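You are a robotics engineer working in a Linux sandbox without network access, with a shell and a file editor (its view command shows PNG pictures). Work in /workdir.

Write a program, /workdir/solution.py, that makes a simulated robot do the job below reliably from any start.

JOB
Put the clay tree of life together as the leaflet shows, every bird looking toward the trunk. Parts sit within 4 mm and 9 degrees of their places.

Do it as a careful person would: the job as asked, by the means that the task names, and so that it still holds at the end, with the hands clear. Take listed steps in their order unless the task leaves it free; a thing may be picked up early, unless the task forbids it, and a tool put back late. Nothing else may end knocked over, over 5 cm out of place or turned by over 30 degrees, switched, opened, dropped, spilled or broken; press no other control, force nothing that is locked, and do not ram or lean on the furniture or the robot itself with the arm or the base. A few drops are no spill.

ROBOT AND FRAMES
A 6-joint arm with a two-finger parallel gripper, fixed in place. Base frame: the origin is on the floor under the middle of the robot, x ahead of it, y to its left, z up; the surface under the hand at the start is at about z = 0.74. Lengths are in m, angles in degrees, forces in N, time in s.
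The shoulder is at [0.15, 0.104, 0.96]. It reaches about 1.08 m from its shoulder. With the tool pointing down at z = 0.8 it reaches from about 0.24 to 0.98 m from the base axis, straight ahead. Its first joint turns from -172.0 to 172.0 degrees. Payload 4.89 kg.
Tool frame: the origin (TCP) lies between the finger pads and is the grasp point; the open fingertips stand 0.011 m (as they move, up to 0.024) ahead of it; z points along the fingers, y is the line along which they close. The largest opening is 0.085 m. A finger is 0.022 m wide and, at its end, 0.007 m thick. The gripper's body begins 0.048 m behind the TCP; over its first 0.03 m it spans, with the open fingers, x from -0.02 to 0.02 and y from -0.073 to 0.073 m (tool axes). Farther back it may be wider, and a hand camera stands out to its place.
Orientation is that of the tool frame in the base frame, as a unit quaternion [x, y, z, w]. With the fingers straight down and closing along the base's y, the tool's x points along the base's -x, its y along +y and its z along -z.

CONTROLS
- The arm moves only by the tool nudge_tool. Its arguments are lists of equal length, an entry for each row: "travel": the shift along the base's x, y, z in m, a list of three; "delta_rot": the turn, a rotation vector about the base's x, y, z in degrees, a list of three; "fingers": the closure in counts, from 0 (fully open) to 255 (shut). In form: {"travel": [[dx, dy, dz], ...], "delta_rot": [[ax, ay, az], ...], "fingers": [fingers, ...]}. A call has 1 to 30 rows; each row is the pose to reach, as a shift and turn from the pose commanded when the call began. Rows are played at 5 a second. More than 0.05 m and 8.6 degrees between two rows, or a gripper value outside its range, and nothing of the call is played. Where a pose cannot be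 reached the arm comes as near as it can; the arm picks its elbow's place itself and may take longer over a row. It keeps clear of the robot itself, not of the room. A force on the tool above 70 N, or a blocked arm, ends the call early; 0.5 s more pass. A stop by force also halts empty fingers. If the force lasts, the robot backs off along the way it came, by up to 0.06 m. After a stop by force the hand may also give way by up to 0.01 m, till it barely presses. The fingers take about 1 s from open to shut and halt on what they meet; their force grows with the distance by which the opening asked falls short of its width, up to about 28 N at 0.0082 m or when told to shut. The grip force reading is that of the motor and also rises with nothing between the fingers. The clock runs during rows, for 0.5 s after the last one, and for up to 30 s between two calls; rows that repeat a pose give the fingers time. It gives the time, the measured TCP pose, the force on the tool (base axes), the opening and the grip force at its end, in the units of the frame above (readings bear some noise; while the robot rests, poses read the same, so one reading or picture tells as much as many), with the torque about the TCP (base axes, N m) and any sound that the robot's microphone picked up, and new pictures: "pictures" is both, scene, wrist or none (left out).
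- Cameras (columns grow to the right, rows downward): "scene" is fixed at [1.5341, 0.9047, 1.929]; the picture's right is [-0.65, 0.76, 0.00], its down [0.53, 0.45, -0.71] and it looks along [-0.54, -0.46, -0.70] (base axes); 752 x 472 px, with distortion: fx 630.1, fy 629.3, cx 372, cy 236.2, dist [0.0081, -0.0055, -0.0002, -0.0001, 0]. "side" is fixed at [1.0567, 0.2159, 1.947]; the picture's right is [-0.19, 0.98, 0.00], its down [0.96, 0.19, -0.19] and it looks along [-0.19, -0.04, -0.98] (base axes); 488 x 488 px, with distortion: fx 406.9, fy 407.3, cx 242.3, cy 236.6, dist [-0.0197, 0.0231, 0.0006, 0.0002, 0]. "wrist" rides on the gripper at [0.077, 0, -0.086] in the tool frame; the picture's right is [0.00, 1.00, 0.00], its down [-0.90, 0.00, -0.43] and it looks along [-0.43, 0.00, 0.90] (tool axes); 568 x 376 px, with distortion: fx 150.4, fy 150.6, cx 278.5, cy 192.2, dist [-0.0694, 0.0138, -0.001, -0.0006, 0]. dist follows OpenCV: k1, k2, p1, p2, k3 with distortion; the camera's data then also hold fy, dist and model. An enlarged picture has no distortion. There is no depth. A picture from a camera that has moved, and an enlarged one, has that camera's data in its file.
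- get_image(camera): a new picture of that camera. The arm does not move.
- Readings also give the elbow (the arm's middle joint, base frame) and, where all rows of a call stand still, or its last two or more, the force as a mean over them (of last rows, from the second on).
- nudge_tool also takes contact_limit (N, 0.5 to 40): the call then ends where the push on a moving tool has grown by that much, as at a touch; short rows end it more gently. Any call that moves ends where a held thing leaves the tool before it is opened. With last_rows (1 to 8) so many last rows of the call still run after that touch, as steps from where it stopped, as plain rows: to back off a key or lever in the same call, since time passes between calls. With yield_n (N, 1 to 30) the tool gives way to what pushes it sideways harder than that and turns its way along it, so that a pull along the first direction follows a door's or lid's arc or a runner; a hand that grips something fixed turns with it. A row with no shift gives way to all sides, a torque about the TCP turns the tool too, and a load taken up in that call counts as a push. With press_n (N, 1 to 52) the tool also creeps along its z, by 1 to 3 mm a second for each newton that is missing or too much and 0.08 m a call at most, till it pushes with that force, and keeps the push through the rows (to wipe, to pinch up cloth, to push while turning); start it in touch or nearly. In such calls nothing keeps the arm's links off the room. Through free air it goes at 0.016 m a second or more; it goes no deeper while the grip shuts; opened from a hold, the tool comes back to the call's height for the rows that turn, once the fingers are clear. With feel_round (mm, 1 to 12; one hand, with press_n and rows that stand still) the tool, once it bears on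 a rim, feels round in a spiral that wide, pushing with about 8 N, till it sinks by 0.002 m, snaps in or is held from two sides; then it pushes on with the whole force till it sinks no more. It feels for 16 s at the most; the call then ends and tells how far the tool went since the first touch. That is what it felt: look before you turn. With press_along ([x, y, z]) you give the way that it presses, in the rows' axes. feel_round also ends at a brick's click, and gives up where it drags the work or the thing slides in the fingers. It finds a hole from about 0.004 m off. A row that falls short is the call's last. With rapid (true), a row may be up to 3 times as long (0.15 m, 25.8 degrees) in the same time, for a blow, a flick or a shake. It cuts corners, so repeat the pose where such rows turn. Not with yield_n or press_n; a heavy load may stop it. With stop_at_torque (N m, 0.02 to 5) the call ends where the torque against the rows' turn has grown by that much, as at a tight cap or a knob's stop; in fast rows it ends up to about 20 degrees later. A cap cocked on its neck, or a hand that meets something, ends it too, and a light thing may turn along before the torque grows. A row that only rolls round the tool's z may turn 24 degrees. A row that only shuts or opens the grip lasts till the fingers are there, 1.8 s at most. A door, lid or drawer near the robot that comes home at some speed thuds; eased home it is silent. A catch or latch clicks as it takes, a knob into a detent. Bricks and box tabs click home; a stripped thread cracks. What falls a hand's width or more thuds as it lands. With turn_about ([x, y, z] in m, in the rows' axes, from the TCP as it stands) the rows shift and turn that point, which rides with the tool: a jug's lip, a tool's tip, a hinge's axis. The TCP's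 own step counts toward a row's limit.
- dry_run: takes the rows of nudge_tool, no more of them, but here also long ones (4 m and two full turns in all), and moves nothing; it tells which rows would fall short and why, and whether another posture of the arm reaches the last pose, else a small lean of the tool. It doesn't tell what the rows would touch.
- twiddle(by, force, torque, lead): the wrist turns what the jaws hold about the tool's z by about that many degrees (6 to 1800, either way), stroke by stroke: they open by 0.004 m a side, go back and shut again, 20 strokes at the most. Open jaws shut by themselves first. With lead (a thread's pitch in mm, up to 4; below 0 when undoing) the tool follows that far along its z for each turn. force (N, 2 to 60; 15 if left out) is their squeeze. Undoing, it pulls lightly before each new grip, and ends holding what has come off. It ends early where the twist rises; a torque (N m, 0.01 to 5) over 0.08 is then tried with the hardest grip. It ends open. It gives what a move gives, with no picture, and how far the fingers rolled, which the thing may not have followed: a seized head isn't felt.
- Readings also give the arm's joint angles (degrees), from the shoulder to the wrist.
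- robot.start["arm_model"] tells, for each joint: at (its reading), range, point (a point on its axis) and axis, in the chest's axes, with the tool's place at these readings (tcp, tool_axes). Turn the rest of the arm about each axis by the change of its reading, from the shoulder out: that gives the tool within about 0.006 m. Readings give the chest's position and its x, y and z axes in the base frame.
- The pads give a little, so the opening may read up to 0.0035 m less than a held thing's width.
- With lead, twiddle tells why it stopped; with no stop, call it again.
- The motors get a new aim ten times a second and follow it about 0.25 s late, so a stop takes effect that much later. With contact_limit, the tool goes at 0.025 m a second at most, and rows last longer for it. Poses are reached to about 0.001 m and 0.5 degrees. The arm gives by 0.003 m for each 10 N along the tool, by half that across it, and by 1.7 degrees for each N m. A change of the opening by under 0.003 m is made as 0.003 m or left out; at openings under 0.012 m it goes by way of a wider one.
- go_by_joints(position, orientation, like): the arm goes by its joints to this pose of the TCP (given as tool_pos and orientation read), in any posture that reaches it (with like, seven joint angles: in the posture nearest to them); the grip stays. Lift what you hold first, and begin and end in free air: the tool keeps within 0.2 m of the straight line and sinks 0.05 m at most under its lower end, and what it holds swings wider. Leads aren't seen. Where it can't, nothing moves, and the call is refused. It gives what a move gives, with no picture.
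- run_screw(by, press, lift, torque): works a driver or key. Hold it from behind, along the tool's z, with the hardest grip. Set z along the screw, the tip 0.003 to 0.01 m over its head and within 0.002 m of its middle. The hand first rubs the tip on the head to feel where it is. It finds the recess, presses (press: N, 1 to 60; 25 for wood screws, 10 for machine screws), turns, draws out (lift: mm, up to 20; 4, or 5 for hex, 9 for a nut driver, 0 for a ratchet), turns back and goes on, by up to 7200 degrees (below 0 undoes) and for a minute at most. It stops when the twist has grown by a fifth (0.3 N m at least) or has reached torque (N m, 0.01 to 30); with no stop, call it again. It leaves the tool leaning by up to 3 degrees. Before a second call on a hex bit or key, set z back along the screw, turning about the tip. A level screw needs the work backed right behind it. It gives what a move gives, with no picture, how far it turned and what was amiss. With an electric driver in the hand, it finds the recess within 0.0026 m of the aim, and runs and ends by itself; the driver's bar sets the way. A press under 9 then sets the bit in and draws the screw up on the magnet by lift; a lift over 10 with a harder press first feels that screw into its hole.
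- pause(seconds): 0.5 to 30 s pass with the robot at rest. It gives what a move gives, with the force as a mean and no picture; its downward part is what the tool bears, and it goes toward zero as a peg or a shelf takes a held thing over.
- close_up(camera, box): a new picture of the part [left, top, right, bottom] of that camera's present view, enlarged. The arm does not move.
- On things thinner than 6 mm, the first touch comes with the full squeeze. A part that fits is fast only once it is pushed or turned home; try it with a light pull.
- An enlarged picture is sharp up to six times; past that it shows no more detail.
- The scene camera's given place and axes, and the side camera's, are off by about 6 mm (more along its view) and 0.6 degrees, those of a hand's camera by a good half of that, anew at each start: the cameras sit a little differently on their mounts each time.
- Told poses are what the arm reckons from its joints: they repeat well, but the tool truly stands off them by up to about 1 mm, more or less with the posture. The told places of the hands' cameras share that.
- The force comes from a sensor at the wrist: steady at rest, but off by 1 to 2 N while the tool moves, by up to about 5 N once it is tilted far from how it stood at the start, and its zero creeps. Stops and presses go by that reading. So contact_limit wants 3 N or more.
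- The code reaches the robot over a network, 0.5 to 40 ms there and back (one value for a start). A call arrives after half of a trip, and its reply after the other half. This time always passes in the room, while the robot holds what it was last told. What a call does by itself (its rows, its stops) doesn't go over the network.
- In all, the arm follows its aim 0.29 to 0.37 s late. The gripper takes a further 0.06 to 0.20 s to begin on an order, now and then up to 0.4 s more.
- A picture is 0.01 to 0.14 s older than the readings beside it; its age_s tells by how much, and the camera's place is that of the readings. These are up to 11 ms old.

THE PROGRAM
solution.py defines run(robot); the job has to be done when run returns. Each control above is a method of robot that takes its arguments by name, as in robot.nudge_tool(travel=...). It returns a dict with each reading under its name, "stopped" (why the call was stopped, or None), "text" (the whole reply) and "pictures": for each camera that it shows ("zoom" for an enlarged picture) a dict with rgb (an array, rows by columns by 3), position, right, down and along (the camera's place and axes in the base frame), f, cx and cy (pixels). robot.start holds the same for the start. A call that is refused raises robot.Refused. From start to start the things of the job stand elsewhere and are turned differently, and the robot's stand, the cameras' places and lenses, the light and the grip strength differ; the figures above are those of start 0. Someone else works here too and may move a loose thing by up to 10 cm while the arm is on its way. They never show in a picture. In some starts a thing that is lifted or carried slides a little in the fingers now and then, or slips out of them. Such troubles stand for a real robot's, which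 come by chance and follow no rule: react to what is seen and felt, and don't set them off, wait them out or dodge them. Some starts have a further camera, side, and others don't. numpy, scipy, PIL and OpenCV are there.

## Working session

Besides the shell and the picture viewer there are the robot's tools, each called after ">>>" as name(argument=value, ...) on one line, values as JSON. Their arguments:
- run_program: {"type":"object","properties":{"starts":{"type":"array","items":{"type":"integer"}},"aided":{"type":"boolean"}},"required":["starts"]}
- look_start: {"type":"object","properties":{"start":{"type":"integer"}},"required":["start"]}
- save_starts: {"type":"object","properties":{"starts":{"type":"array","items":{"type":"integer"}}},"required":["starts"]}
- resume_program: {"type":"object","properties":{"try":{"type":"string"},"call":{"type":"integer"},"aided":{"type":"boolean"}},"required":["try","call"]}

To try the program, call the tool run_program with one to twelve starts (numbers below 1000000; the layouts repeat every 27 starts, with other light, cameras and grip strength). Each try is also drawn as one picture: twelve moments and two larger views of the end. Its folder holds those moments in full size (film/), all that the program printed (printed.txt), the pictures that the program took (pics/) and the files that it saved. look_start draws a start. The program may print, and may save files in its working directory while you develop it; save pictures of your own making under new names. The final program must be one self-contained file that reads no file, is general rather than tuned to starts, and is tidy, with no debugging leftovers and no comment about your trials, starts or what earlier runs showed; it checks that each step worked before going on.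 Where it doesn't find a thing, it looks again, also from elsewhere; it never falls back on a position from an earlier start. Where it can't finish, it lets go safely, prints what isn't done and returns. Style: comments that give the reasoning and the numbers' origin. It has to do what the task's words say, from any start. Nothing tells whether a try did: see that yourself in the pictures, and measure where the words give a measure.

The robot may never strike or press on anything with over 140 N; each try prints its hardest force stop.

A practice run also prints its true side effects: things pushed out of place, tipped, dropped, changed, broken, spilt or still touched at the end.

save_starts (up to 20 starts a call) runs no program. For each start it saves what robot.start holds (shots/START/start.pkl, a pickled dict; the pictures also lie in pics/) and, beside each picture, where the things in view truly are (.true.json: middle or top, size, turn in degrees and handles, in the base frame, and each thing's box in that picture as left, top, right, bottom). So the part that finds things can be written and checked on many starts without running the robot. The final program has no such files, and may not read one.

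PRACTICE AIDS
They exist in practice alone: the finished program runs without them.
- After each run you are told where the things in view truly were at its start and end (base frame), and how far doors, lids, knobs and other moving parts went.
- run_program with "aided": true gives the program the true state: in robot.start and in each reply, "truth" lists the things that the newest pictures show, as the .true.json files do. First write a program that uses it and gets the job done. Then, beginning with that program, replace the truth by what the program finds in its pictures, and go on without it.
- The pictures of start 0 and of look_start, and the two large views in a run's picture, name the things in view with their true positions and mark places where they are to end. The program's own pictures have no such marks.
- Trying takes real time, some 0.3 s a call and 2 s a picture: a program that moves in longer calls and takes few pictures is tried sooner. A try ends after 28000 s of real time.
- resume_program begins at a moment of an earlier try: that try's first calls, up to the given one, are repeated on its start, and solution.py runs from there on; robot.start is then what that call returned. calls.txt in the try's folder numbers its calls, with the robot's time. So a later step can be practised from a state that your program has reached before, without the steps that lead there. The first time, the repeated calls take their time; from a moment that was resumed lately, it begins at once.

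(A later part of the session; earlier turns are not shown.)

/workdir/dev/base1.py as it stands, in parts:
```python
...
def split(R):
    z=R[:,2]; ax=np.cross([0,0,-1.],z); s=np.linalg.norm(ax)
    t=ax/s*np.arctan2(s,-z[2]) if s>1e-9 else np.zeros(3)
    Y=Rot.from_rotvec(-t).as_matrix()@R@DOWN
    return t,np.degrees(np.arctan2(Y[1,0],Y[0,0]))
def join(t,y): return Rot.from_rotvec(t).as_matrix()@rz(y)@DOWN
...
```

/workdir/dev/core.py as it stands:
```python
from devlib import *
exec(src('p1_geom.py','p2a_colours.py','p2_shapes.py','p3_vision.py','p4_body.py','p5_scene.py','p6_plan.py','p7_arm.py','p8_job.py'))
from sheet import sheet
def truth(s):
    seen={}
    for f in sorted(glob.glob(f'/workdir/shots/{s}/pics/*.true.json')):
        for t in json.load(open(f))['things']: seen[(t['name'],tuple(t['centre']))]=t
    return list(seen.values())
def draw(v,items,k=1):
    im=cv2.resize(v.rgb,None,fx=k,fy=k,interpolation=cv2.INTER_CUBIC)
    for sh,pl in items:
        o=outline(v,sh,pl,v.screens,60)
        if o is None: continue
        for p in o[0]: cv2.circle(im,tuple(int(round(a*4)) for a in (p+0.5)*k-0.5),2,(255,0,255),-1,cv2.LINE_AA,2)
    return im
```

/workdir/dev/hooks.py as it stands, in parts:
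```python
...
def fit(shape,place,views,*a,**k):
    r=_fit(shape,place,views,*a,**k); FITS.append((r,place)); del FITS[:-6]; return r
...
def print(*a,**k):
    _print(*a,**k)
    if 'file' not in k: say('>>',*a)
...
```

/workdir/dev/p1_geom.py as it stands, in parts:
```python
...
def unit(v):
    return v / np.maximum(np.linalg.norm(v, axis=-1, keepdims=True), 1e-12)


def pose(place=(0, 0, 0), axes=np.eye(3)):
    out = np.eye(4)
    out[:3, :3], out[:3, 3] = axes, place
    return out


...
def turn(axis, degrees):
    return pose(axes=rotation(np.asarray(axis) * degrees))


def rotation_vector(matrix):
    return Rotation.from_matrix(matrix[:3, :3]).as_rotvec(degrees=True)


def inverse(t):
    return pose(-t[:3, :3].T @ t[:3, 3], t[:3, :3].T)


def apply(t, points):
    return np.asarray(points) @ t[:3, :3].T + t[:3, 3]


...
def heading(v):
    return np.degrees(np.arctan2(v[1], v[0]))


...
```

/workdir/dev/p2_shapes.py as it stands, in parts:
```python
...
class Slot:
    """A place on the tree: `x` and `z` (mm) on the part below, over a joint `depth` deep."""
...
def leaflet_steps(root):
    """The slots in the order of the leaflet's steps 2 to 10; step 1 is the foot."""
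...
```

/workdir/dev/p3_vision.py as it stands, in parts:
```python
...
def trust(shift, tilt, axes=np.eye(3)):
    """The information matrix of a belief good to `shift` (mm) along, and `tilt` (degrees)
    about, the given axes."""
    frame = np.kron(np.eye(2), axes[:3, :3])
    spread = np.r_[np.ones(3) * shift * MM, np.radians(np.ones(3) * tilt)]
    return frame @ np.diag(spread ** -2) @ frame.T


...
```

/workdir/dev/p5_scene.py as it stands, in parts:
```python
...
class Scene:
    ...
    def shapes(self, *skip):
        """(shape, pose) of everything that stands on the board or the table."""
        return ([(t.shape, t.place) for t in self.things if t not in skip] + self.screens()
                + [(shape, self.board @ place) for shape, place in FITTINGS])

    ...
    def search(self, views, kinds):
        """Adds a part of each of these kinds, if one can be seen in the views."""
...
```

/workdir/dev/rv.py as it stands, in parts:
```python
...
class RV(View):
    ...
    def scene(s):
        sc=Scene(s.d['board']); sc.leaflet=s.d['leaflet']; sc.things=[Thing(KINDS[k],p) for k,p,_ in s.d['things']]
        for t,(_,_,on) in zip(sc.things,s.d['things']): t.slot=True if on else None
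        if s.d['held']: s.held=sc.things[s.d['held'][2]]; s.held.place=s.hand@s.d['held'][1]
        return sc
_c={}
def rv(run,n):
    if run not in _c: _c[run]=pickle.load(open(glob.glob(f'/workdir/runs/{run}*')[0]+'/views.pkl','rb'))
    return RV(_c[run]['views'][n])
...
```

```bash
cd /workdir/dev; export OMP_NUM_THREADS=1 OPENBLAS_NUM_THREADS=1; cat > a3.py <<'E'
from rv import *
import rv as R
f=lambda v,k=1000,n=1:'('+','.join(f'{x*k:5.{n}f}' for x in np.ravel(v))+')'
for run in sys.argv[1:]:
    rv(run,0); L=R._c[run]['views']; print(run); G={}
    for n,d in enumerate(L):
        if d['tag'].startswith('ex'): G.setdefault(int(d['tag'].split()[1]),[]).append(rv(run,n))
    for i,vs in G.items():
        sc=vs[0].scene(); t=sc.things[i]; oth=sc.shapes(t)
        F=fit(t.shape,t.place,vs,oth,(3,2,1),info=trust(5,(0.05,0.05,2))); print(t.kind.name,f(F.place[:3,3]),F.agreement); last=None; s=''
        for v in vs:
            H=fit(t.shape,F.place,[v],oth,(2,1),info=trust((3,3,0.01),(0.01,0.01,0.01)))
            yaw=v.d['tag'].split()[2]
            if yaw!=last: s+=f'\n  toolx {heading(v.hand[:3,0]):5.0f} '; last=yaw
            s+=v.d['tag'].split()[3][1:]+f((H.place-F.place)[:2,3],n=2)+' '
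        print(s[1:])
E
python a3.py 011_start7 011_start5 011_start1
```

```text
011_start7
foot (634.6,131.0,751.9) 0.9957543329068279
  toolx    90 .15( 0.02, 0.10) .15( 0.02, 0.11) .09( 0.01,-0.01) .05(-0.01, 0.01) .02( 0.10, 0.01) .09(-0.06,-0.10) 
  toolx    20 .15(-0.01, 0.05) .15(-0.00, 0.02) .09( 0.18,-0.15) .05(-0.01,-0.05) .02( 0.16, 0.01) .09(-0.07, 0.18) 
  toolx   180 .15( 0.16, 0.15) .15( 0.16, 0.15) .09( 0.11, 0.09) .05(-0.10, 0.06) .02( 0.20,-0.21) .09(-0.30, 0.15) 
  toolx   -90 .15(-0.07,-0.01) .15(-0.05,-0.00) .09(-0.15, 0.04) .05(-0.05,-0.29) .02(-0.10,-0.18) .09(-0.11, 0.06) 
  toolx   -20 .15(-0.16,-0.08) .15(-0.16,-0.08) .09( 0.28, 0.04) .05( 0.27, 0.21) .02( 0.07,-0.21) .09( 0.00,-0.34) 
cup (794.3,269.0,751.8) 0.9368596797450103
  toolx   -20 .15( 0.02,-0.15) .15( 0.02,-0.15) .09(-0.16,-0.11) .05(-0.07, 0.11) .02( 0.11, 0.06) .09(-0.14,-0.11) 
  toolx   -90 .15(-0.14, 0.01) .15(-0.13,-0.04) .09(-0.03, 0.08) .05(-0.17, 0.03) .02(-0.17,-0.11) .09( 0.08, 0.13) 
  toolx  -180 .15(-0.07, 0.00) .15(-0.07, 0.01) .09( 0.32, 0.06) .05( 0.09, 0.30) .02(-0.08, 0.07) .09( 0.13, 0.05) 
  toolx    90 .15( 0.13,-0.09) .15( 0.14,-0.09) .09(-0.14,-0.01) .05( 0.25,-0.06) .02( 0.13, 0.10) .09( 0.18,-0.04) 
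011_start5
foot (692.0,235.9,751.4) 0.9937558992231177
  toolx    90 .15( 0.17,-0.05) .15( 0.17,-0.04) .09(-0.08,-0.09) .05(-0.16, 0.33) .02(-0.10, 0.32) .09(-0.01,-0.10) 
  toolx   180 .15( 0.17,-0.00) .15( 0.16, 0.02) .09(-0.23, 0.14) .05( 0.01, 0.21) .02( 0.02,-0.05) .09( 0.10,-0.12) 
  toolx   -90 .15( 0.04, 0.02) .15( 0.03, 0.03) .09(-0.15,-0.05) .05(-0.05,-0.03) .02(-0.22, 0.05) .09( 0.18,-0.11) 
  toolx   -20 .15(-0.07,-0.19) .15(-0.06,-0.20) .09( 0.03, 0.19) .05(-0.26,-0.05) .02(-0.03, 0.13) .09( 0.09,-0.09) 
cup (860.7,-75.6,751.3) 0.9075694180296691
  toolx   -90 .15( 0.09, 0.11) .15( 0.08, 0.11) .09(-0.15, 0.13) .05(-0.18,-0.12) .02(-0.25,-0.05) .09(-0.00,-0.39) 
  toolx  -180 .15( 0.02,-0.13) .15( 0.02,-0.13) .09(-0.01,-0.10) .05( 0.12, 0.14) .02(-0.07, 0.10) .09( 0.29,-0.08) 
  toolx    20 .15( 0.10, 0.09) .15( 0.11, 0.09) .09(-0.04,-0.15) .05(-0.14,-0.08) .02(-0.05,-0.19) .09(-0.03,-0.01) 
  toolx    90 .15( 0.11, 0.08) .15( 0.10, 0.07) .09( 0.15, 0.26) .05(-0.27,-0.22) .02(-0.05, 0.14) .09(-0.06,-0.10) 
011_start1
foot (634.7,122.1,751.4) 0.9900320606237248
  toolx    90 .15(-0.29,-0.10) .15(-0.30,-0.10) .09( 0.01,-0.01) .05(-0.16, 0.44) .02( 0.19, 0.02) .09(-0.03, 0.01) 
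  toolx    20 .15(-0.24, 0.10) .15(-0.22, 0.10) .09(-0.11, 0.16) .05( 0.09,-0.04) .02( 0.29,-0.05) .09(-0.16, 0.37) 
  toolx  -180 .15(-0.17,-0.07) .15(-0.06,-0.07) .09(-0.24,-0.10) .05( 0.11,-0.00) .02(-0.07,-0.12) .09( 0.23,-0.25) 
  toolx   -90 .15(-0.06, 0.00) .15(-0.07, 0.00) .09( 0.11,-0.29) .05( 0.26,-0.18) .02( 0.26,-0.22) .09( 0.08, 0.04) 
  toolx   -20 .15( 0.04, 0.29) .15( 0.07, 0.28) .09( 0.00, 0.18) .05( 0.32,-0.03) .02( 0.23, 0.05) .09( 0.33, 0.09) 
cup (630.9, -0.8,751.3) 0.8669001751313485
  toolx   -90 .15( 0.01, 0.04) .15( 0.00, 0.05) .09( 0.00, 0.07) .05( 0.12,-0.01) .02( 0.08, 0.05) .09( 0.10,-0.11) 
  toolx   180 .15(-0.01, 0.20) .15(-0.01, 0.20) .09( 0.03,-0.05) .05(-0.22, 0.03) .02( 0.04,-0.13) .09(-0.06,-0.02) 
  toolx    20 .15(-0.18, 0.02) .15(-0.20, 0.05) .09(-0.22,-0.02) .05(-0.11,-0.14) .02( 0.19,-0.19) .09( 0.11, 0.14) 
  toolx    90 .15(-0.12,-0.17) .15(-0.13,-0.18) .09( 0.18,-0.04) .05( 0.18, 0.06) .02( 0.18, 0.02) .09(-0.05, 0.14) 
```

```bash
cd /workdir/dev; export OMP_NUM_THREADS=1 OPENBLAS_NUM_THREADS=1; cat > a4.py <<'E'
from rv import *
import rv as R
f=lambda v,k=1000,n=1:'('+','.join(f'{x*k:5.{n}f}' for x in np.ravel(v))+')'
for run in sys.argv[1:]:
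    rv(run,0); L=R._c[run]['views']; print(run)
    for n,d in list(enumerate(L))[::3]:
        print(n,f'{heading(d["tool"][:3,0]):5.0f}',f(d['tool'][:3,3],1,2),'hand-tool base',f((d['hand']-d['tool'])[:3,3],n=2),'rot',f(rotation_vector(d['hand']@inverse(d['tool'])),1,2),'cam in tool',f((inverse(d['tool'])@d['told'])[:3,3],n=2),f(rotation_vector(inverse(d['tool'])@d['told']),1,2))
E
python a4.py 011_start5; cat ../start0/pics/000_wrist.json
```

```text
011_start5
0   180 ( 0.70,-0.12, 1.08) hand-tool base ( 0.37, 0.16,-0.17) rot ( 0.06,-0.02,-0.04) cam in tool (76.85,-0.60,-85.52) (-20.06,-20.05,88.52)
3  -180 ( 0.64, 0.60, 1.07) hand-tool base ( 0.46,-0.21,-0.18) rot (-0.01,-0.03,-0.06) cam in tool (76.82,-0.80,-85.42) (-20.00,-20.14,88.53)
6  -180 ( 0.68, 0.24, 0.92) hand-tool base ( 0.45,-0.23,-0.18) rot ( 0.05,-0.03, 0.06) cam in tool (76.83,-1.08,-85.42) (-20.08,-20.06,88.44)
9    90 ( 0.69, 0.24, 0.96) hand-tool base ( 0.78,-1.07, 0.04) rot ( 0.14,-0.13,-0.01) cam in tool (75.92,-0.10,-85.93) (-19.99,-19.88,88.54)
12    90 ( 0.69, 0.24, 0.86) hand-tool base ( 0.76,-0.92,-0.05) rot ( 0.11,-0.09,-0.02) cam in tool (76.12,-0.04,-85.79) (-19.98,-19.94,88.53)
15   180 ( 0.69, 0.24, 0.96) hand-tool base ( 0.30,-0.09,-0.02) rot (-0.02,-0.02,-0.02) cam in tool (76.93,-0.73,-85.66) (-19.99,-20.12,88.50)
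18   180 ( 0.69, 0.24, 0.86) hand-tool base ( 0.43, 0.22, 0.01) rot (-0.02, 0.08,-0.01) cam in tool (76.66,-0.43,-85.81) (-19.92,-20.04,88.50)
21   -90 ( 0.69, 0.24, 0.96) hand-tool base (-0.39,-0.46,-0.39) rot (-0.04,-0.13,-0.07) cam in tool (77.59,-0.02,-85.36) (-19.86,-20.16,88.53)
24   -90 ( 0.69, 0.24, 0.86) hand-tool base (-0.59,-0.52, 0.08) rot (-0.09,-0.05,-0.07) cam in tool (77.58, 0.06,-85.91) (-19.88,-20.06,88.55)
27   -20 ( 0.69, 0.24, 0.96) hand-tool base (-0.43,-1.63,-0.24) rot (-0.03,-0.04,-0.10) cam in tool (77.29, 1.08,-85.52) (-19.96,-20.06,88.58)
30   -20 ( 0.69, 0.24, 0.86) hand-tool base (-0.64,-1.53,-0.03) rot (-0.03,-0.03,-0.09) cam in tool (77.07, 1.06,-85.72) (-19.97,-20.06,88.58)
33   -90 ( 0.86,-0.08, 0.93) hand-tool base (-0.61,-0.68,-0.01) rot (-0.10,-0.08, 0.06) cam in tool (77.74,-0.04,-85.83) (-19.87,-20.06,88.42)
36   -90 ( 0.86,-0.08, 0.83) hand-tool base (-0.75,-0.76,-0.22) rot (-0.08,-0.03, 0.06) cam in tool (77.84, 0.02,-85.58) (-19.92,-20.03,88.42)
39  -180 ( 0.86,-0.08, 0.93) hand-tool base ( 0.37,-0.30,-0.26) rot ( 0.09, 0.05, 0.01) cam in tool (76.76,-1.14,-85.50) (-20.03,-19.98,88.49)
42  -180 ( 0.86,-0.08, 0.83) hand-tool base ( 0.46,-0.12, 0.09) rot ( 0.06,-0.07, 0.02) cam in tool (76.84,-0.93,-85.70) (-20.10,-20.09,88.46)
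45    20 ( 0.86,-0.08, 0.93) hand-tool base ( 0.02,-1.40,-0.39) rot (-0.03,-0.15, 0.04) cam in tool (76.54, 0.45,-85.48) (-19.97,-19.91,88.48)
48    20 ( 0.86,-0.08, 0.83) hand-tool base (-0.36,-1.99,-0.05) rot (-0.02,-0.08,-0.07) cam in tool (76.07, 1.07,-85.75) (-19.97,-20.01,88.57)
51    90 ( 0.86,-0.08, 0.93) hand-tool base ( 0.89,-0.90,-0.18) rot ( 0.06,-0.10,-0.00) cam in tool (76.20, 0.04,-85.60) (-20.03,-19.96,88.51)
54    90 ( 0.86,-0.08, 0.83) hand-tool base ( 0.57,-1.43,-0.26) rot ( 0.05,-0.09,-0.00) cam in tool (75.70,-0.26,-85.50) (-20.03,-19.98,88.51)
{"position": [0.4768, -0.2495, 1.1475], "right": [0.0014, 1.0, 0.0012], "down": [0.903, -0.0018, 0.4297], "along": [0.4297, 0.0004, -0.903], "f": 150.4, "cx": 278.5, "cy": 192.2, "fy": 150.6, "dist": [-0.0694, 0.0138, -0.001, -0.0006, 0], "model": "radial", "age_s": 0.045}
```

```bash
cd /workdir/dev; export OMP_NUM_THREADS=1 OPENBLAS_NUM_THREADS=1; cat > a5.py <<'E'
from rv import *
import rv as R
f=lambda v,k=1000,n=1:'('+','.join(f'{x*k:5.{n}f}' for x in np.ravel(v))+')'
root=Slot('foot',None,0,0,0); steps=leaflet_steps(root)
for run in sys.argv[1:]:
    rv(run,0); L=R._c[run]['views']; print(run)
    for n,d in enumerate(L):
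        if not d['tag'].startswith('pre'): continue
        v=rv(run,n); sc=v.scene(); slot=steps[d['slot']]
        if abs(slot.offset[0,3])<0.01 and slot.kind.name!='candle': continue
        par=sc.things[0 if slot.parent is root else d['slots'][steps.index(slot.parent)]]; held=v.held
        seat=par.place@slot.offset; foot=sc.things[0].place
        oth=sc.shapes(par); pivot=apply(foot,Z*0.06); out=(seat[:3,3]-pivot)*(1,1,0); lever=np.linalg.norm(out)
        gap=(held.place-seat)[2,3]; s=''
        for drop in (gap,gap-slot.depth*0.5,gap-slot.depth):
            T=pose(pivot)@turn(np.cross(Z,unit(out)),np.degrees(-drop/lever))@pose(-pivot)
            oth=[(t.shape,T@t.place if t.slot and t is not sc.things[0] else t.place) for t in sc.things if t is not par]
            F=fit(par.shape,T@par.place,[v],oth,(4,2,1),info=trust((1,1,0.2),(0.2,0.2,2),par.place))
            s+=f' {F.agreement:.2f}/{F.count:3d} {f((inverse(T@seat)@F.place@slot.offset)[:2,3])}'
        print(f'v{n:3d} {d["tag"]:9s} {slot.kind.name:13s} cam {"in " if v.hand[:3,0]@out<0 else "out"} gap {gap*1000:4.1f}',s)
E
python a5.py 010_start7 010_start5 010_start1 010_start9
```

```text
010_start7
v 33 pre_True  pink flower   cam out gap -0.2  0.97/289 ( -0.1, -0.4) 0.31/281 (  4.1, -0.6) 0.13/302 (  0.6, -0.3)
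v 41 pre_True  pink flower   cam in  gap -0.2  0.95/344 (  0.0,  0.5) 0.36/291 (  2.9,  0.6) 0.19/259 (  3.7,  0.4)
v 49 pre_False blue bird     cam in  gap  6.8  0.38/188 ( -1.2,  0.9) 0.72/160 ( -1.0,  0.5) 0.92/148 (  1.9,  0.5)
v 51 pre_False blue bird     cam in  gap  7.3  0.40/185 ( -1.4,  0.5) 0.76/163 ( -1.3,  0.1) 0.86/153 (  1.5,  0.1)
v 53 pre_False blue bird     cam in  gap  8.3  0.36/194 ( -1.7,  0.1) 0.64/165 ( -1.5, -0.2) 0.82/157 (  1.3, -0.2)
v 55 pre_True  blue bird     cam in  gap  2.2  0.36/150 ( -1.4, -0.1) 0.69/153 ( -2.4, -0.8) 0.85/137 ( -0.0, -0.8)
v 64 pre_True  blue bird     cam in  gap -1.4  0.92/143 (  0.6,  0.7) 0.68/121 (  3.2,  0.6) 0.42/106 (  4.6, -0.5)
v 73 pre_True  cup           cam out gap -1.0  0.74/ 74 (  0.2, -0.5) 0.32/122 (  2.0, -1.2) 0.11/133 (  2.9,  0.1)
v 83 pre_True  cup           cam in  gap -0.8  0.92/ 83 (  0.1,  0.4) 0.73/ 91 (  1.7,  0.5) 0.46/ 84 (  3.0,  1.8)
v110 pre_True  orange flower cam in  gap -0.5  0.87/302 (  2.2,  0.5) 0.07/344 (  1.9,  0.6) 0.03/326 ( -0.0,  1.1)
v118 pre_True  orange flower cam in  gap -0.7  0.93/305 (  2.1,  0.5) 0.09/272 (  1.5,  0.9) 0.02/201 (  0.4,  0.7)
v126 pre_True  white bird    cam out gap -0.8  0.86/151 (  1.1, -0.4) 0.15/191 (  1.9, -1.7) 0.13/257 (  0.3, -1.1)
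v135 pre_True  white bird    cam out gap -0.4  0.82/156 (  0.1, -0.6) 0.15/191 (  0.6, -0.7) 0.07/238 (  0.5, -1.6)
v152 pre_True  candle        cam in  gap -0.6  0.00/  0 ( -0.0,  0.0) 0.00/  0 ( -0.0,  0.0) 0.00/  0 ( -0.0, -0.0)
v158 pre_True  candle        cam in  gap -1.2  0.98/202 ( -0.7, -0.2) 0.93/205 ( -1.5,  2.0) 0.72/152 ( -2.1,  3.9)
010_start5
v 31 pre_True  pink flower   cam in  gap -0.2  0.88/360 ( -0.0, -0.4) 0.44/300 (  2.9, -0.6) 0.09/272 (  2.9,  0.9)
v 40 pre_True  pink flower   cam in  gap -0.1  0.94/345 ( -0.0, -0.7) 0.39/300 (  2.8, -0.7) 0.26/272 (  3.4,  0.1)
v 49 pre_True  blue bird     cam in  gap  2.0  0.42/173 ( -2.5, -0.0) 0.78/139 ( -1.2,  1.4) 0.84/123 (  1.2,  1.4)
v 59 pre_True  blue bird     cam out gap -0.9  0.97/278 ( -0.1,  0.1) 0.59/276 (  4.1,  0.2) 0.20/292 (  1.1,  0.1)
v 74 pre_False blue bird     cam out gap  5.3  0.51/269 ( -3.6,  0.3) 0.89/278 (  0.9,  0.4) 0.38/292 (  2.8,  0.5)
v 76 pre_True  blue bird     cam out gap  0.9  0.34/272 ( -0.4,  0.2) 0.42/280 ( -1.7, -1.1) 0.81/292 (  0.9, -0.9)
v 92 pre_True  blue bird     cam out gap -0.5  0.88/281 (  1.2,  0.7) 0.30/290 (  2.0,  0.3) 0.18/293 (  0.9,  0.1)
v101 pre_True  cup           cam out gap -0.5  0.83/ 98 ( -0.4,  0.0) 0.53/140 (  1.8, -0.7) 0.41/167 (  3.1,  0.4)
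v110 pre_True  cup           cam in  gap -0.5  0.47/ 91 ( -2.1,  0.8) 0.75/101 ( -0.9,  0.2) 0.96/100 (  0.4,  0.2)
010_start1
v 23 pre_miss  pink flower   cam in  gap  0.1  0.90/359 (  1.0, -0.6) 0.42/290 (  3.9, -0.6) 0.07/260 (  0.1,  0.5)
v 25 pre_True  pink flower   cam in  gap -0.1  0.88/353 ( -0.7, -0.5) 0.56/302 (  5.4, -0.6) 0.07/242 (  0.6,  1.1)
v 29 pre_miss  pink flower   cam in  gap 10.3  0.12/354 ( -0.0,  0.1) 0.38/349 ( -3.0,  0.8) 0.96/309 (  0.3,  0.7)
v 31 pre_True  pink flower   cam in  gap -0.1  0.94/358 (  0.2, -1.1) 0.40/299 (  3.4, -1.1) 0.10/232 (  0.8,  2.7)
v 35 pre_miss  blue bird     cam out gap  0.9  0.32/252 ( -1.2, -0.0) 0.45/287 ( -1.5,  0.3) 0.84/285 (  1.9,  0.4)
v 37 pre_True  blue bird     cam out gap -0.9  0.95/265 (  0.2,  0.4) 0.32/274 (  1.5,  0.6) 0.25/280 (  1.8,  0.5)
v 41 pre_miss  blue bird     cam in  gap  1.1  0.46/150 ( -3.2, -0.9) 0.75/136 ( -1.1, -0.0) 0.87/129 (  1.4, -0.0)
v 43 pre_True  blue bird     cam in  gap  1.8  0.34/143 ( -1.5,  1.0) 0.67/138 ( -2.1,  0.2) 0.85/127 (  0.4,  0.2)
v 47 pre_miss  cup           cam out gap -1.1  0.51/134 ( -2.0, -0.8) 0.61/142 ( -2.5,  0.1) 0.89/168 (  1.6,  0.1)
v 49 pre_True  cup           cam out gap -1.4  0.85/ 94 ( -0.2,  0.7) 0.42/132 (  1.8,  0.4) 0.31/152 (  3.5, -1.5)
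v 53 pre_miss  cup           cam in  gap -0.5  0.71/180 ( -4.1, -1.0) 0.80/183 ( -1.4, -0.6) 0.73/177 (  1.2, -0.4)
v 55 pre_True  cup           cam in  gap -1.3  0.76/182 (  0.4, -0.6) 0.69/184 (  3.2, -0.5) 0.35/168 (  2.8, -0.2)
v 71 pre_miss  orange flower cam in  gap 10.2  0.08/301 ( -1.5, -0.7) 0.20/357 ( -1.1, -0.4) 0.90/294 (  3.9, -0.1)
v 73 pre_True  orange flower cam in  gap -0.2  0.87/322 ( -0.5, -0.8) 0.11/312 (  2.1, -0.7) 0.06/330 (  0.4, -1.3)
v 77 pre_miss  orange flower cam in  gap  9.8  0.04/305 ( -1.5,  0.3) 0.17/361 ( -0.9,  0.3) 0.85/306 (  5.1,  0.7)
v 79 pre_True  orange flower cam in  gap -0.1  0.92/307 (  0.3, -0.4) 0.12/264 (  1.9, -0.6) 0.12/199 ( -0.6, -0.8)
v 83 pre_miss  white bird    cam out gap  2.0  0.28/120 ( -1.6, -1.2) 0.53/186 ( -1.0,  0.5) 0.18/250 ( -0.2,  0.1)
v 85 pre_True  white bird    cam out gap -1.0  0.89/143 (  1.2,  0.8) 0.20/203 (  1.2,  1.5) 0.09/267 ( -0.9,  0.5)
v 89 pre_miss  white bird    cam out gap  0.8  0.35/126 ( -1.2, -0.0) 0.55/188 ( -1.1, -0.6) 0.21/234 (  0.6, -0.0)
v 91 pre_True  white bird    cam out gap  2.0  0.31/147 ( -1.8, -0.1) 0.54/180 ( -1.5, -0.2) 0.24/234 (  0.9, -0.3)
010_start9
v 28 pre_miss  pink flower   cam out gap  9.9  0.12/291 ( -0.7, -0.4) 0.24/313 ( -1.0, -0.3) 0.96/319 (  0.8, -0.3)
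v 30 pre_True  pink flower   cam out gap -0.0  0.96/278 ( -0.0,  1.4) 0.30/308 ( -0.3,  1.2) 0.15/305 (  0.2, -0.1)
v 34 pre_miss  pink flower   cam out gap 11.0  0.07/285 ( -0.2,  0.5) 0.22/262 ( -2.1,  0.1) 0.88/272 ( -0.5, -0.5)
v 36 pre_True  pink flower   cam out gap  0.3  0.88/267 (  0.0,  0.4) 0.28/271 ( -0.7,  0.3) 0.21/270 (  1.4,  0.2)
v 40 pre_miss  blue bird     cam in  gap  0.9  0.42/115 ( -3.3, -0.9) 0.69/123 ( -0.9, -1.1) 0.79/103 (  1.4, -1.1)
v 42 pre_True  blue bird     cam in  gap -0.4  0.67/129 ( -0.9,  0.0) 0.63/120 (  1.9,  0.4) 0.54/ 96 (  4.3,  0.5)
v 46 pre_miss  blue bird     cam out gap  1.4  0.38/257 ( -0.6,  0.5) 0.42/274 ( -1.8, -0.5) 0.81/280 (  0.8, -0.4)
v 48 pre_True  blue bird     cam out gap  2.1  0.34/274 ( -0.2,  0.3) 0.48/273 ( -1.5, -0.3) 0.82/296 (  0.7, -0.2)
v 52 pre_miss  cup           cam in  gap  4.6  0.51/ 63 ( -1.5, -0.1) 0.83/ 87 (  1.1, -0.0) 0.86/ 86 (  2.7, -0.5)
v 54 pre_True  cup           cam in  gap -1.3  0.86/ 79 ( -0.1,  0.1) 0.81/ 90 (  1.6,  0.1) 0.51/ 85 (  2.9, -0.7)
v 58 pre_miss  cup           cam in  gap -0.9  0.91/ 82 (  0.4,  0.9) 0.75/ 99 (  2.1,  1.0) 0.51/ 97 (  3.2, -0.2)
v 60 pre_True  cup           cam in  gap -0.7  0.65/ 72 ( -0.9, -1.1) 0.77/ 86 (  0.2,  0.4) 0.91/ 91 (  1.6,  0.2)
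```

```bash
cd /workdir/runs; grep -h -E " load " 009_start*/log.txt 010_start*/log.txt | awk '{print}' | python3 -c "
import sys,re
for l in sys.stdin:
    m=re.search(r'load v\d+ \(([^)]*)\)\(([^)]*)\)',l); a=[float(x) for x in m[1].split(',')]; b=[float(x) for x in m[2].split(',')]
    if abs(a[2])>1 or abs(a[0])>1.6 or max(abs(b[0]),abs(b[1]))>1.5: print(l[:200].rstrip())
"; grep -n -E "TAKE|load" 009_start1/log.txt | cut -c1-190 | head -60
```

```text
[ 255.8]    load v25 (0.1,0.2,1.5)(0.0,0.6,-0.2) 0.94/440 (0.1,0.2,1.5)(0.0,0.6,-0.2) | 0.94/443 (0.4,0.2,1.9)(0.0,0.7,-0.1) w 17.5
[ 427.2]    load v39 (-0.4,-0.0,-2.3)(-0.0,0.2,-0.0) 0.95/366 (-0.4,-0.0,-2.3)(-0.0,0.2,-0.0) | 0.94/374 (-0.0,-0.1,-3.1)(-0.1,0.0,-0.0) w 12.0
[ 589.8]    load v54 (-0.5,0.3,-7.4)(0.3,-0.2,-0.1) 0.25/467 (2.4,0.3,-0.3)(0.7,-0.2,-0.1) | 0.90/452 (-0.5,0.3,-7.4)(0.3,-0.2,-0.1) w 13.9
[  93.5]    load v12 (0.5,0.2,1.3)(0.0,-0.6,-0.1) 0.97/463 (0.5,0.2,1.3)(0.0,-0.6,-0.1) | 0.97/466 (0.5,0.3,1.3)(0.0,-0.6,-0.1) w 31.9
[ 318.6]    load v39 (1.5,0.9,-1.2)(-0.0,0.1,-0.1) 0.88/459 (1.5,0.9,-1.2)(-0.0,0.1,-0.1) | 0.89/461 (1.4,0.9,-1.4)(0.0,0.1,-0.1) w 18.1
2:[  35.6] TAKE short trunk at (0.679,0.291,0.782) cost 0.0 az 255 pitch 0 w 34 manner 0
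9:[  80.7] TAKE short trunk at (0.605,0.307,0.783) cost 0.0 az 240 pitch 0 w 34 manner 0
13:[ 102.0]    load v15 (-0.8,0.2,0.0)(0.1,-0.2,-0.4) 0.86/463 (-0.8,0.2,0.0)(0.1,-0.2,-0.4) | 0.86/460 (-0.9,0.2,0.1)(0.1,-0.1,-0.1) w 33.6
16:[ 110.7]    load v16 (-0.0,0.0,-0.0)(0.0,0.0,0.3) 0.89/463 (-0.0,0.0,-0.0)(0.0,0.0,0.3) | 0.89/466 (-0.0,0.0,-0.0)(0.0,0.0,0.4) w 33.6
25:[ 148.3] TAKE long bough at (0.549,-0.132,0.776) cost 0.1 az 180 pitch 0 w 12 manner 0
29:[ 166.8]    load v19 (0.8,0.2,0.0)(0.1,0.1,-0.1) 0.84/354 (0.8,0.2,0.0)(0.1,0.1,-0.1) | 0.87/357 (0.8,0.3,0.1)(0.1,0.1,-0.1) w 12.2
35:[ 185.3] TAKE pink flower at (0.829,0.027,0.774) cost 0.1 az 180 pitch 0 w 18 manner 0
39:[ 203.6]    load v22 (1.1,0.4,0.1)(0.4,0.1,-0.0) 0.86/490 (1.1,0.4,0.1)(0.4,0.1,-0.0) | 0.87/491 (1.1,0.4,0.2)(0.5,0.1,-0.0) w 17.6
45:[ 215.1] TAKE pink flower at (0.768,-0.207,0.774) cost 0.1 az 0 pitch 0 w 18 manner 0
49:[ 238.3]    load v25 (0.6,-1.1,0.2)(0.3,0.0,-0.1) 0.95/511 (0.6,-1.1,0.2)(0.3,0.0,-0.1) | 0.95/509 (0.5,-1.1,0.3)(0.3,0.0,-0.1) w 17.6
55:[ 249.5] TAKE blue bird at (0.620,-0.220,0.771) cost 0.1 az 0 pitch 0 w 18 manner 0
59:[ 268.4]    load v28 (0.4,-0.9,0.2)(0.0,0.1,0.0) 0.98/454 (0.4,-0.9,0.2)(0.0,0.1,0.0) | 0.98/456 (0.3,-1.0,0.2)(-0.1,0.1,0.0) w 17.6
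65:[ 281.7] TAKE blue bird at (0.791,-0.023,0.772) cost 0.3 az 180 pitch 0 w 18 manner 0
69:[ 309.2]    load v31 (0.8,1.0,-0.4)(0.2,0.0,-0.1) 0.92/474 (0.8,1.0,-0.4)(0.2,0.0,-0.1) | 0.94/474 (0.8,1.1,-0.4)(0.3,-0.0,-0.1) w 17.9
72:[ 318.3]    load v32 (0.0,0.0,0.0)(0.1,-0.0,-0.0) 0.93/474 (0.0,0.0,0.0)(0.1,-0.0,-0.0) | 0.92/474 (0.0,0.0,0.0)(0.1,-0.0,-0.0) w 17.9
80:[ 348.0] TAKE cup at (0.782,-0.132,0.767) cost 0.1 az 0 pitch 0 w 28 manner 0
84:[ 371.3]    load v35 (0.3,-1.0,-0.2)(0.2,0.1,-1.5) 0.88/513 (0.3,-1.0,-0.2)(0.2,0.1,-1.5) | 0.89/510 (0.3,-1.0,-0.2)(0.1,0.1,-1.6) w 28.2
90:[ 382.5] TAKE cup at (0.631,-0.001,0.767) cost 3.5 az 210 pitch 40 w 28 manner 0
94:[ 413.7]    load v38 (0.6,0.6,0.2)(-0.4,0.2,-0.0) 0.99/476 (0.6,0.6,0.2)(-0.4,0.2,-0.0) | 0.99/488 (0.7,0.6,0.2)(-0.5,0.2,-0.5) w 28.2
102:[ 440.7] TAKE tall trunk at (0.608,0.376,0.791) cost 0.1 az 0 pitch 0 w 34 manner 0
106:[ 462.7]    load v45 (-0.9,-0.6,-0.1)(0.6,0.6,0.2) 0.87/456 (-0.9,-0.6,-0.1)(0.6,0.6,0.2) | 0.88/458 (-0.9,-0.6,-0.2)(0.6,0.7,0.3) w 33.9
112:[ 475.4] TAKE short bough at (0.556,0.348,0.775) cost 0.1 az 0 pitch 0 w 12 manner 0
116:[ 495.9] TAKE short bough at (0.556,0.348,0.775) cost 0.1 az 0 pitch 0 w 12 manner 0
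120:[ 513.5] TAKE short bough at (0.556,0.348,0.775) cost 0.1 az 0 pitch 0 w 12 manner 0
124:[ 531.1] TAKE short bough at (0.556,0.348,0.775) cost 0.1 az 0 pitch 0 w 12 manner 0
128:[ 548.8] TAKE short bough at (0.556,0.348,0.775) cost 0.1 az 0 pitch 0 w 12 manner 0
132:[ 566.5] TAKE short bough at (0.556,0.348,0.775) cost 0.1 az 0 pitch 0 w 12 manner 0
136:[ 584.1] TAKE short bough at (0.556,0.348,0.775) cost 0.1 az 0 pitch 0 w 12 manner 0
140:[ 601.7] TAKE short bough at (0.556,0.348,0.775) cost 0.1 az 0 pitch 0 w 12 manner 0
144:[ 619.3] TAKE short bough at (0.556,0.348,0.775) cost 0.1 az 0 pitch 0 w 12 manner 0
148:[ 637.0] TAKE short bough at (0.556,0.348,0.775) cost 0.1 az 0 pitch 0 w 12 manner 0
152:[ 654.6] TAKE short bough at (0.556,0.348,0.775) cost 0.1 az 0 pitch 0 w 12 manner 0
156:[ 672.4] TAKE short bough at (0.556,0.348,0.775) cost 0.1 az 0 pitch 0 w 12 manner 0
160:[ 690.0] TAKE short bough at (0.556,0.348,0.775) cost 0.1 az 0 pitch 0 w 12 manner 0
164:[ 707.6] TAKE short bough at (0.556,0.348,0.775) cost 0.1 az 0 pitch 0 w 12 manner 0
168:[ 725.2] TAKE short bough at (0.556,0.348,0.775) cost 0.1 az 0 pitch 0 w 12 manner 0
172:[ 742.8] TAKE short bough at (0.556,0.348,0.775) cost 0.1 az 0 pitch 0 w 12 manner 0
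176:[ 760.4] TAKE short bough at (0.556,0.348,0.775) cost 0.1 az 0 pitch 0 w 12 manner 0
180:[ 778.0] TAKE short bough at (0.556,0.348,0.775) cost 0.1 az 0 pitch 0 w 12 manner 0
184:[ 796.0] TAKE short bough at (0.556,0.348,0.775) cost 0.1 az 0 pitch 0 w 12 manner 0
188:[ 813.6] TAKE short bough at (0.556,0.348,0.775) cost 0.1 az 0 pitch 0 w 12 manner 0
192:[ 831.2] TAKE short bough at (0.556,0.348,0.775) cost 0.1 az 0 pitch 0 w 12 manner 0
196:[ 848.8] TAKE short bough at (0.556,0.348,0.775) cost 0.1 az 0 pitch 0 w 12 manner 0
200:[ 866.5] TAKE short bough at (0.556,0.348,0.775) cost 0.1 az 0 pitch 0 w 12 manner 0
204:[ 884.1] TAKE short bough at (0.556,0.348,0.775) cost 0.1 az 0 pitch 0 w 12 manner 0
208:[ 901.8] TAKE short bough at (0.556,0.348,0.775) cost 0.1 az 0 pitch 0 w 12 manner 0
212:[ 919.7] TAKE short bough at (0.556,0.348,0.775) cost 0.1 az 0 pitch 0 w 12 manner 0
216:[ 937.4] TAKE short bough at (0.556,0.348,0.775) cost 0.1 az 0 pitch 0 w 12 manner 0
220:[ 955.2] TAKE short bough at (0.556,0.348,0.775) cost 0.1 az 0 pitch 0 w 12 manner 0
224:[ 973.0] TAKE short bough at (0.556,0.348,0.775) cost 0.1 az 0 pitch 0 w 12 manner 0
228:[ 990.7] TAKE short bough at (0.556,0.348,0.775) cost 0.1 az 0 pitch 0 w 12 manner 0
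232:[1008.4] TAKE short bough at (0.556,0.348,0.775) cost 0.1 az 0 pitch 0 w 12 manner 0
236:[1026.1] TAKE short bough at (0.556,0.348,0.775) cost 0.1 az 0 pitch 0 w 12 manner 0
240:[1043.8] TAKE short bough at (0.556,0.348,0.775) cost 0.1 az 0 pitch 0 w 12 manner 0
244:[1061.7] TAKE short bough at (0.556,0.348,0.775) cost 0.1 az 0 pitch 0 w 12 manner 0
248:[1079.5] TAKE short bough at (0.556,0.348,0.775) cost 0.1 az 0 pitch 0 w 12 manner 0
252:[1097.2] TAKE short bough at (0.556,0.348,0.775) cost 0.1 az 0 pitch 0 w 12 manner 0
256:[1115.0] TAKE short bough at (0.556,0.348,0.775) cost 0.1 az 0 pitch 0 w 12 manner 0
260:[1132.8] TAKE short bough at (0.556,0.348,0.775) cost 0.1 az 0 pitch 0 w 12 manner 0
264:[1150.6] TAKE short bough at (0.556,0.348,0.775) cost 0.1 az 0 pitch 0 w 12 manner 0
```

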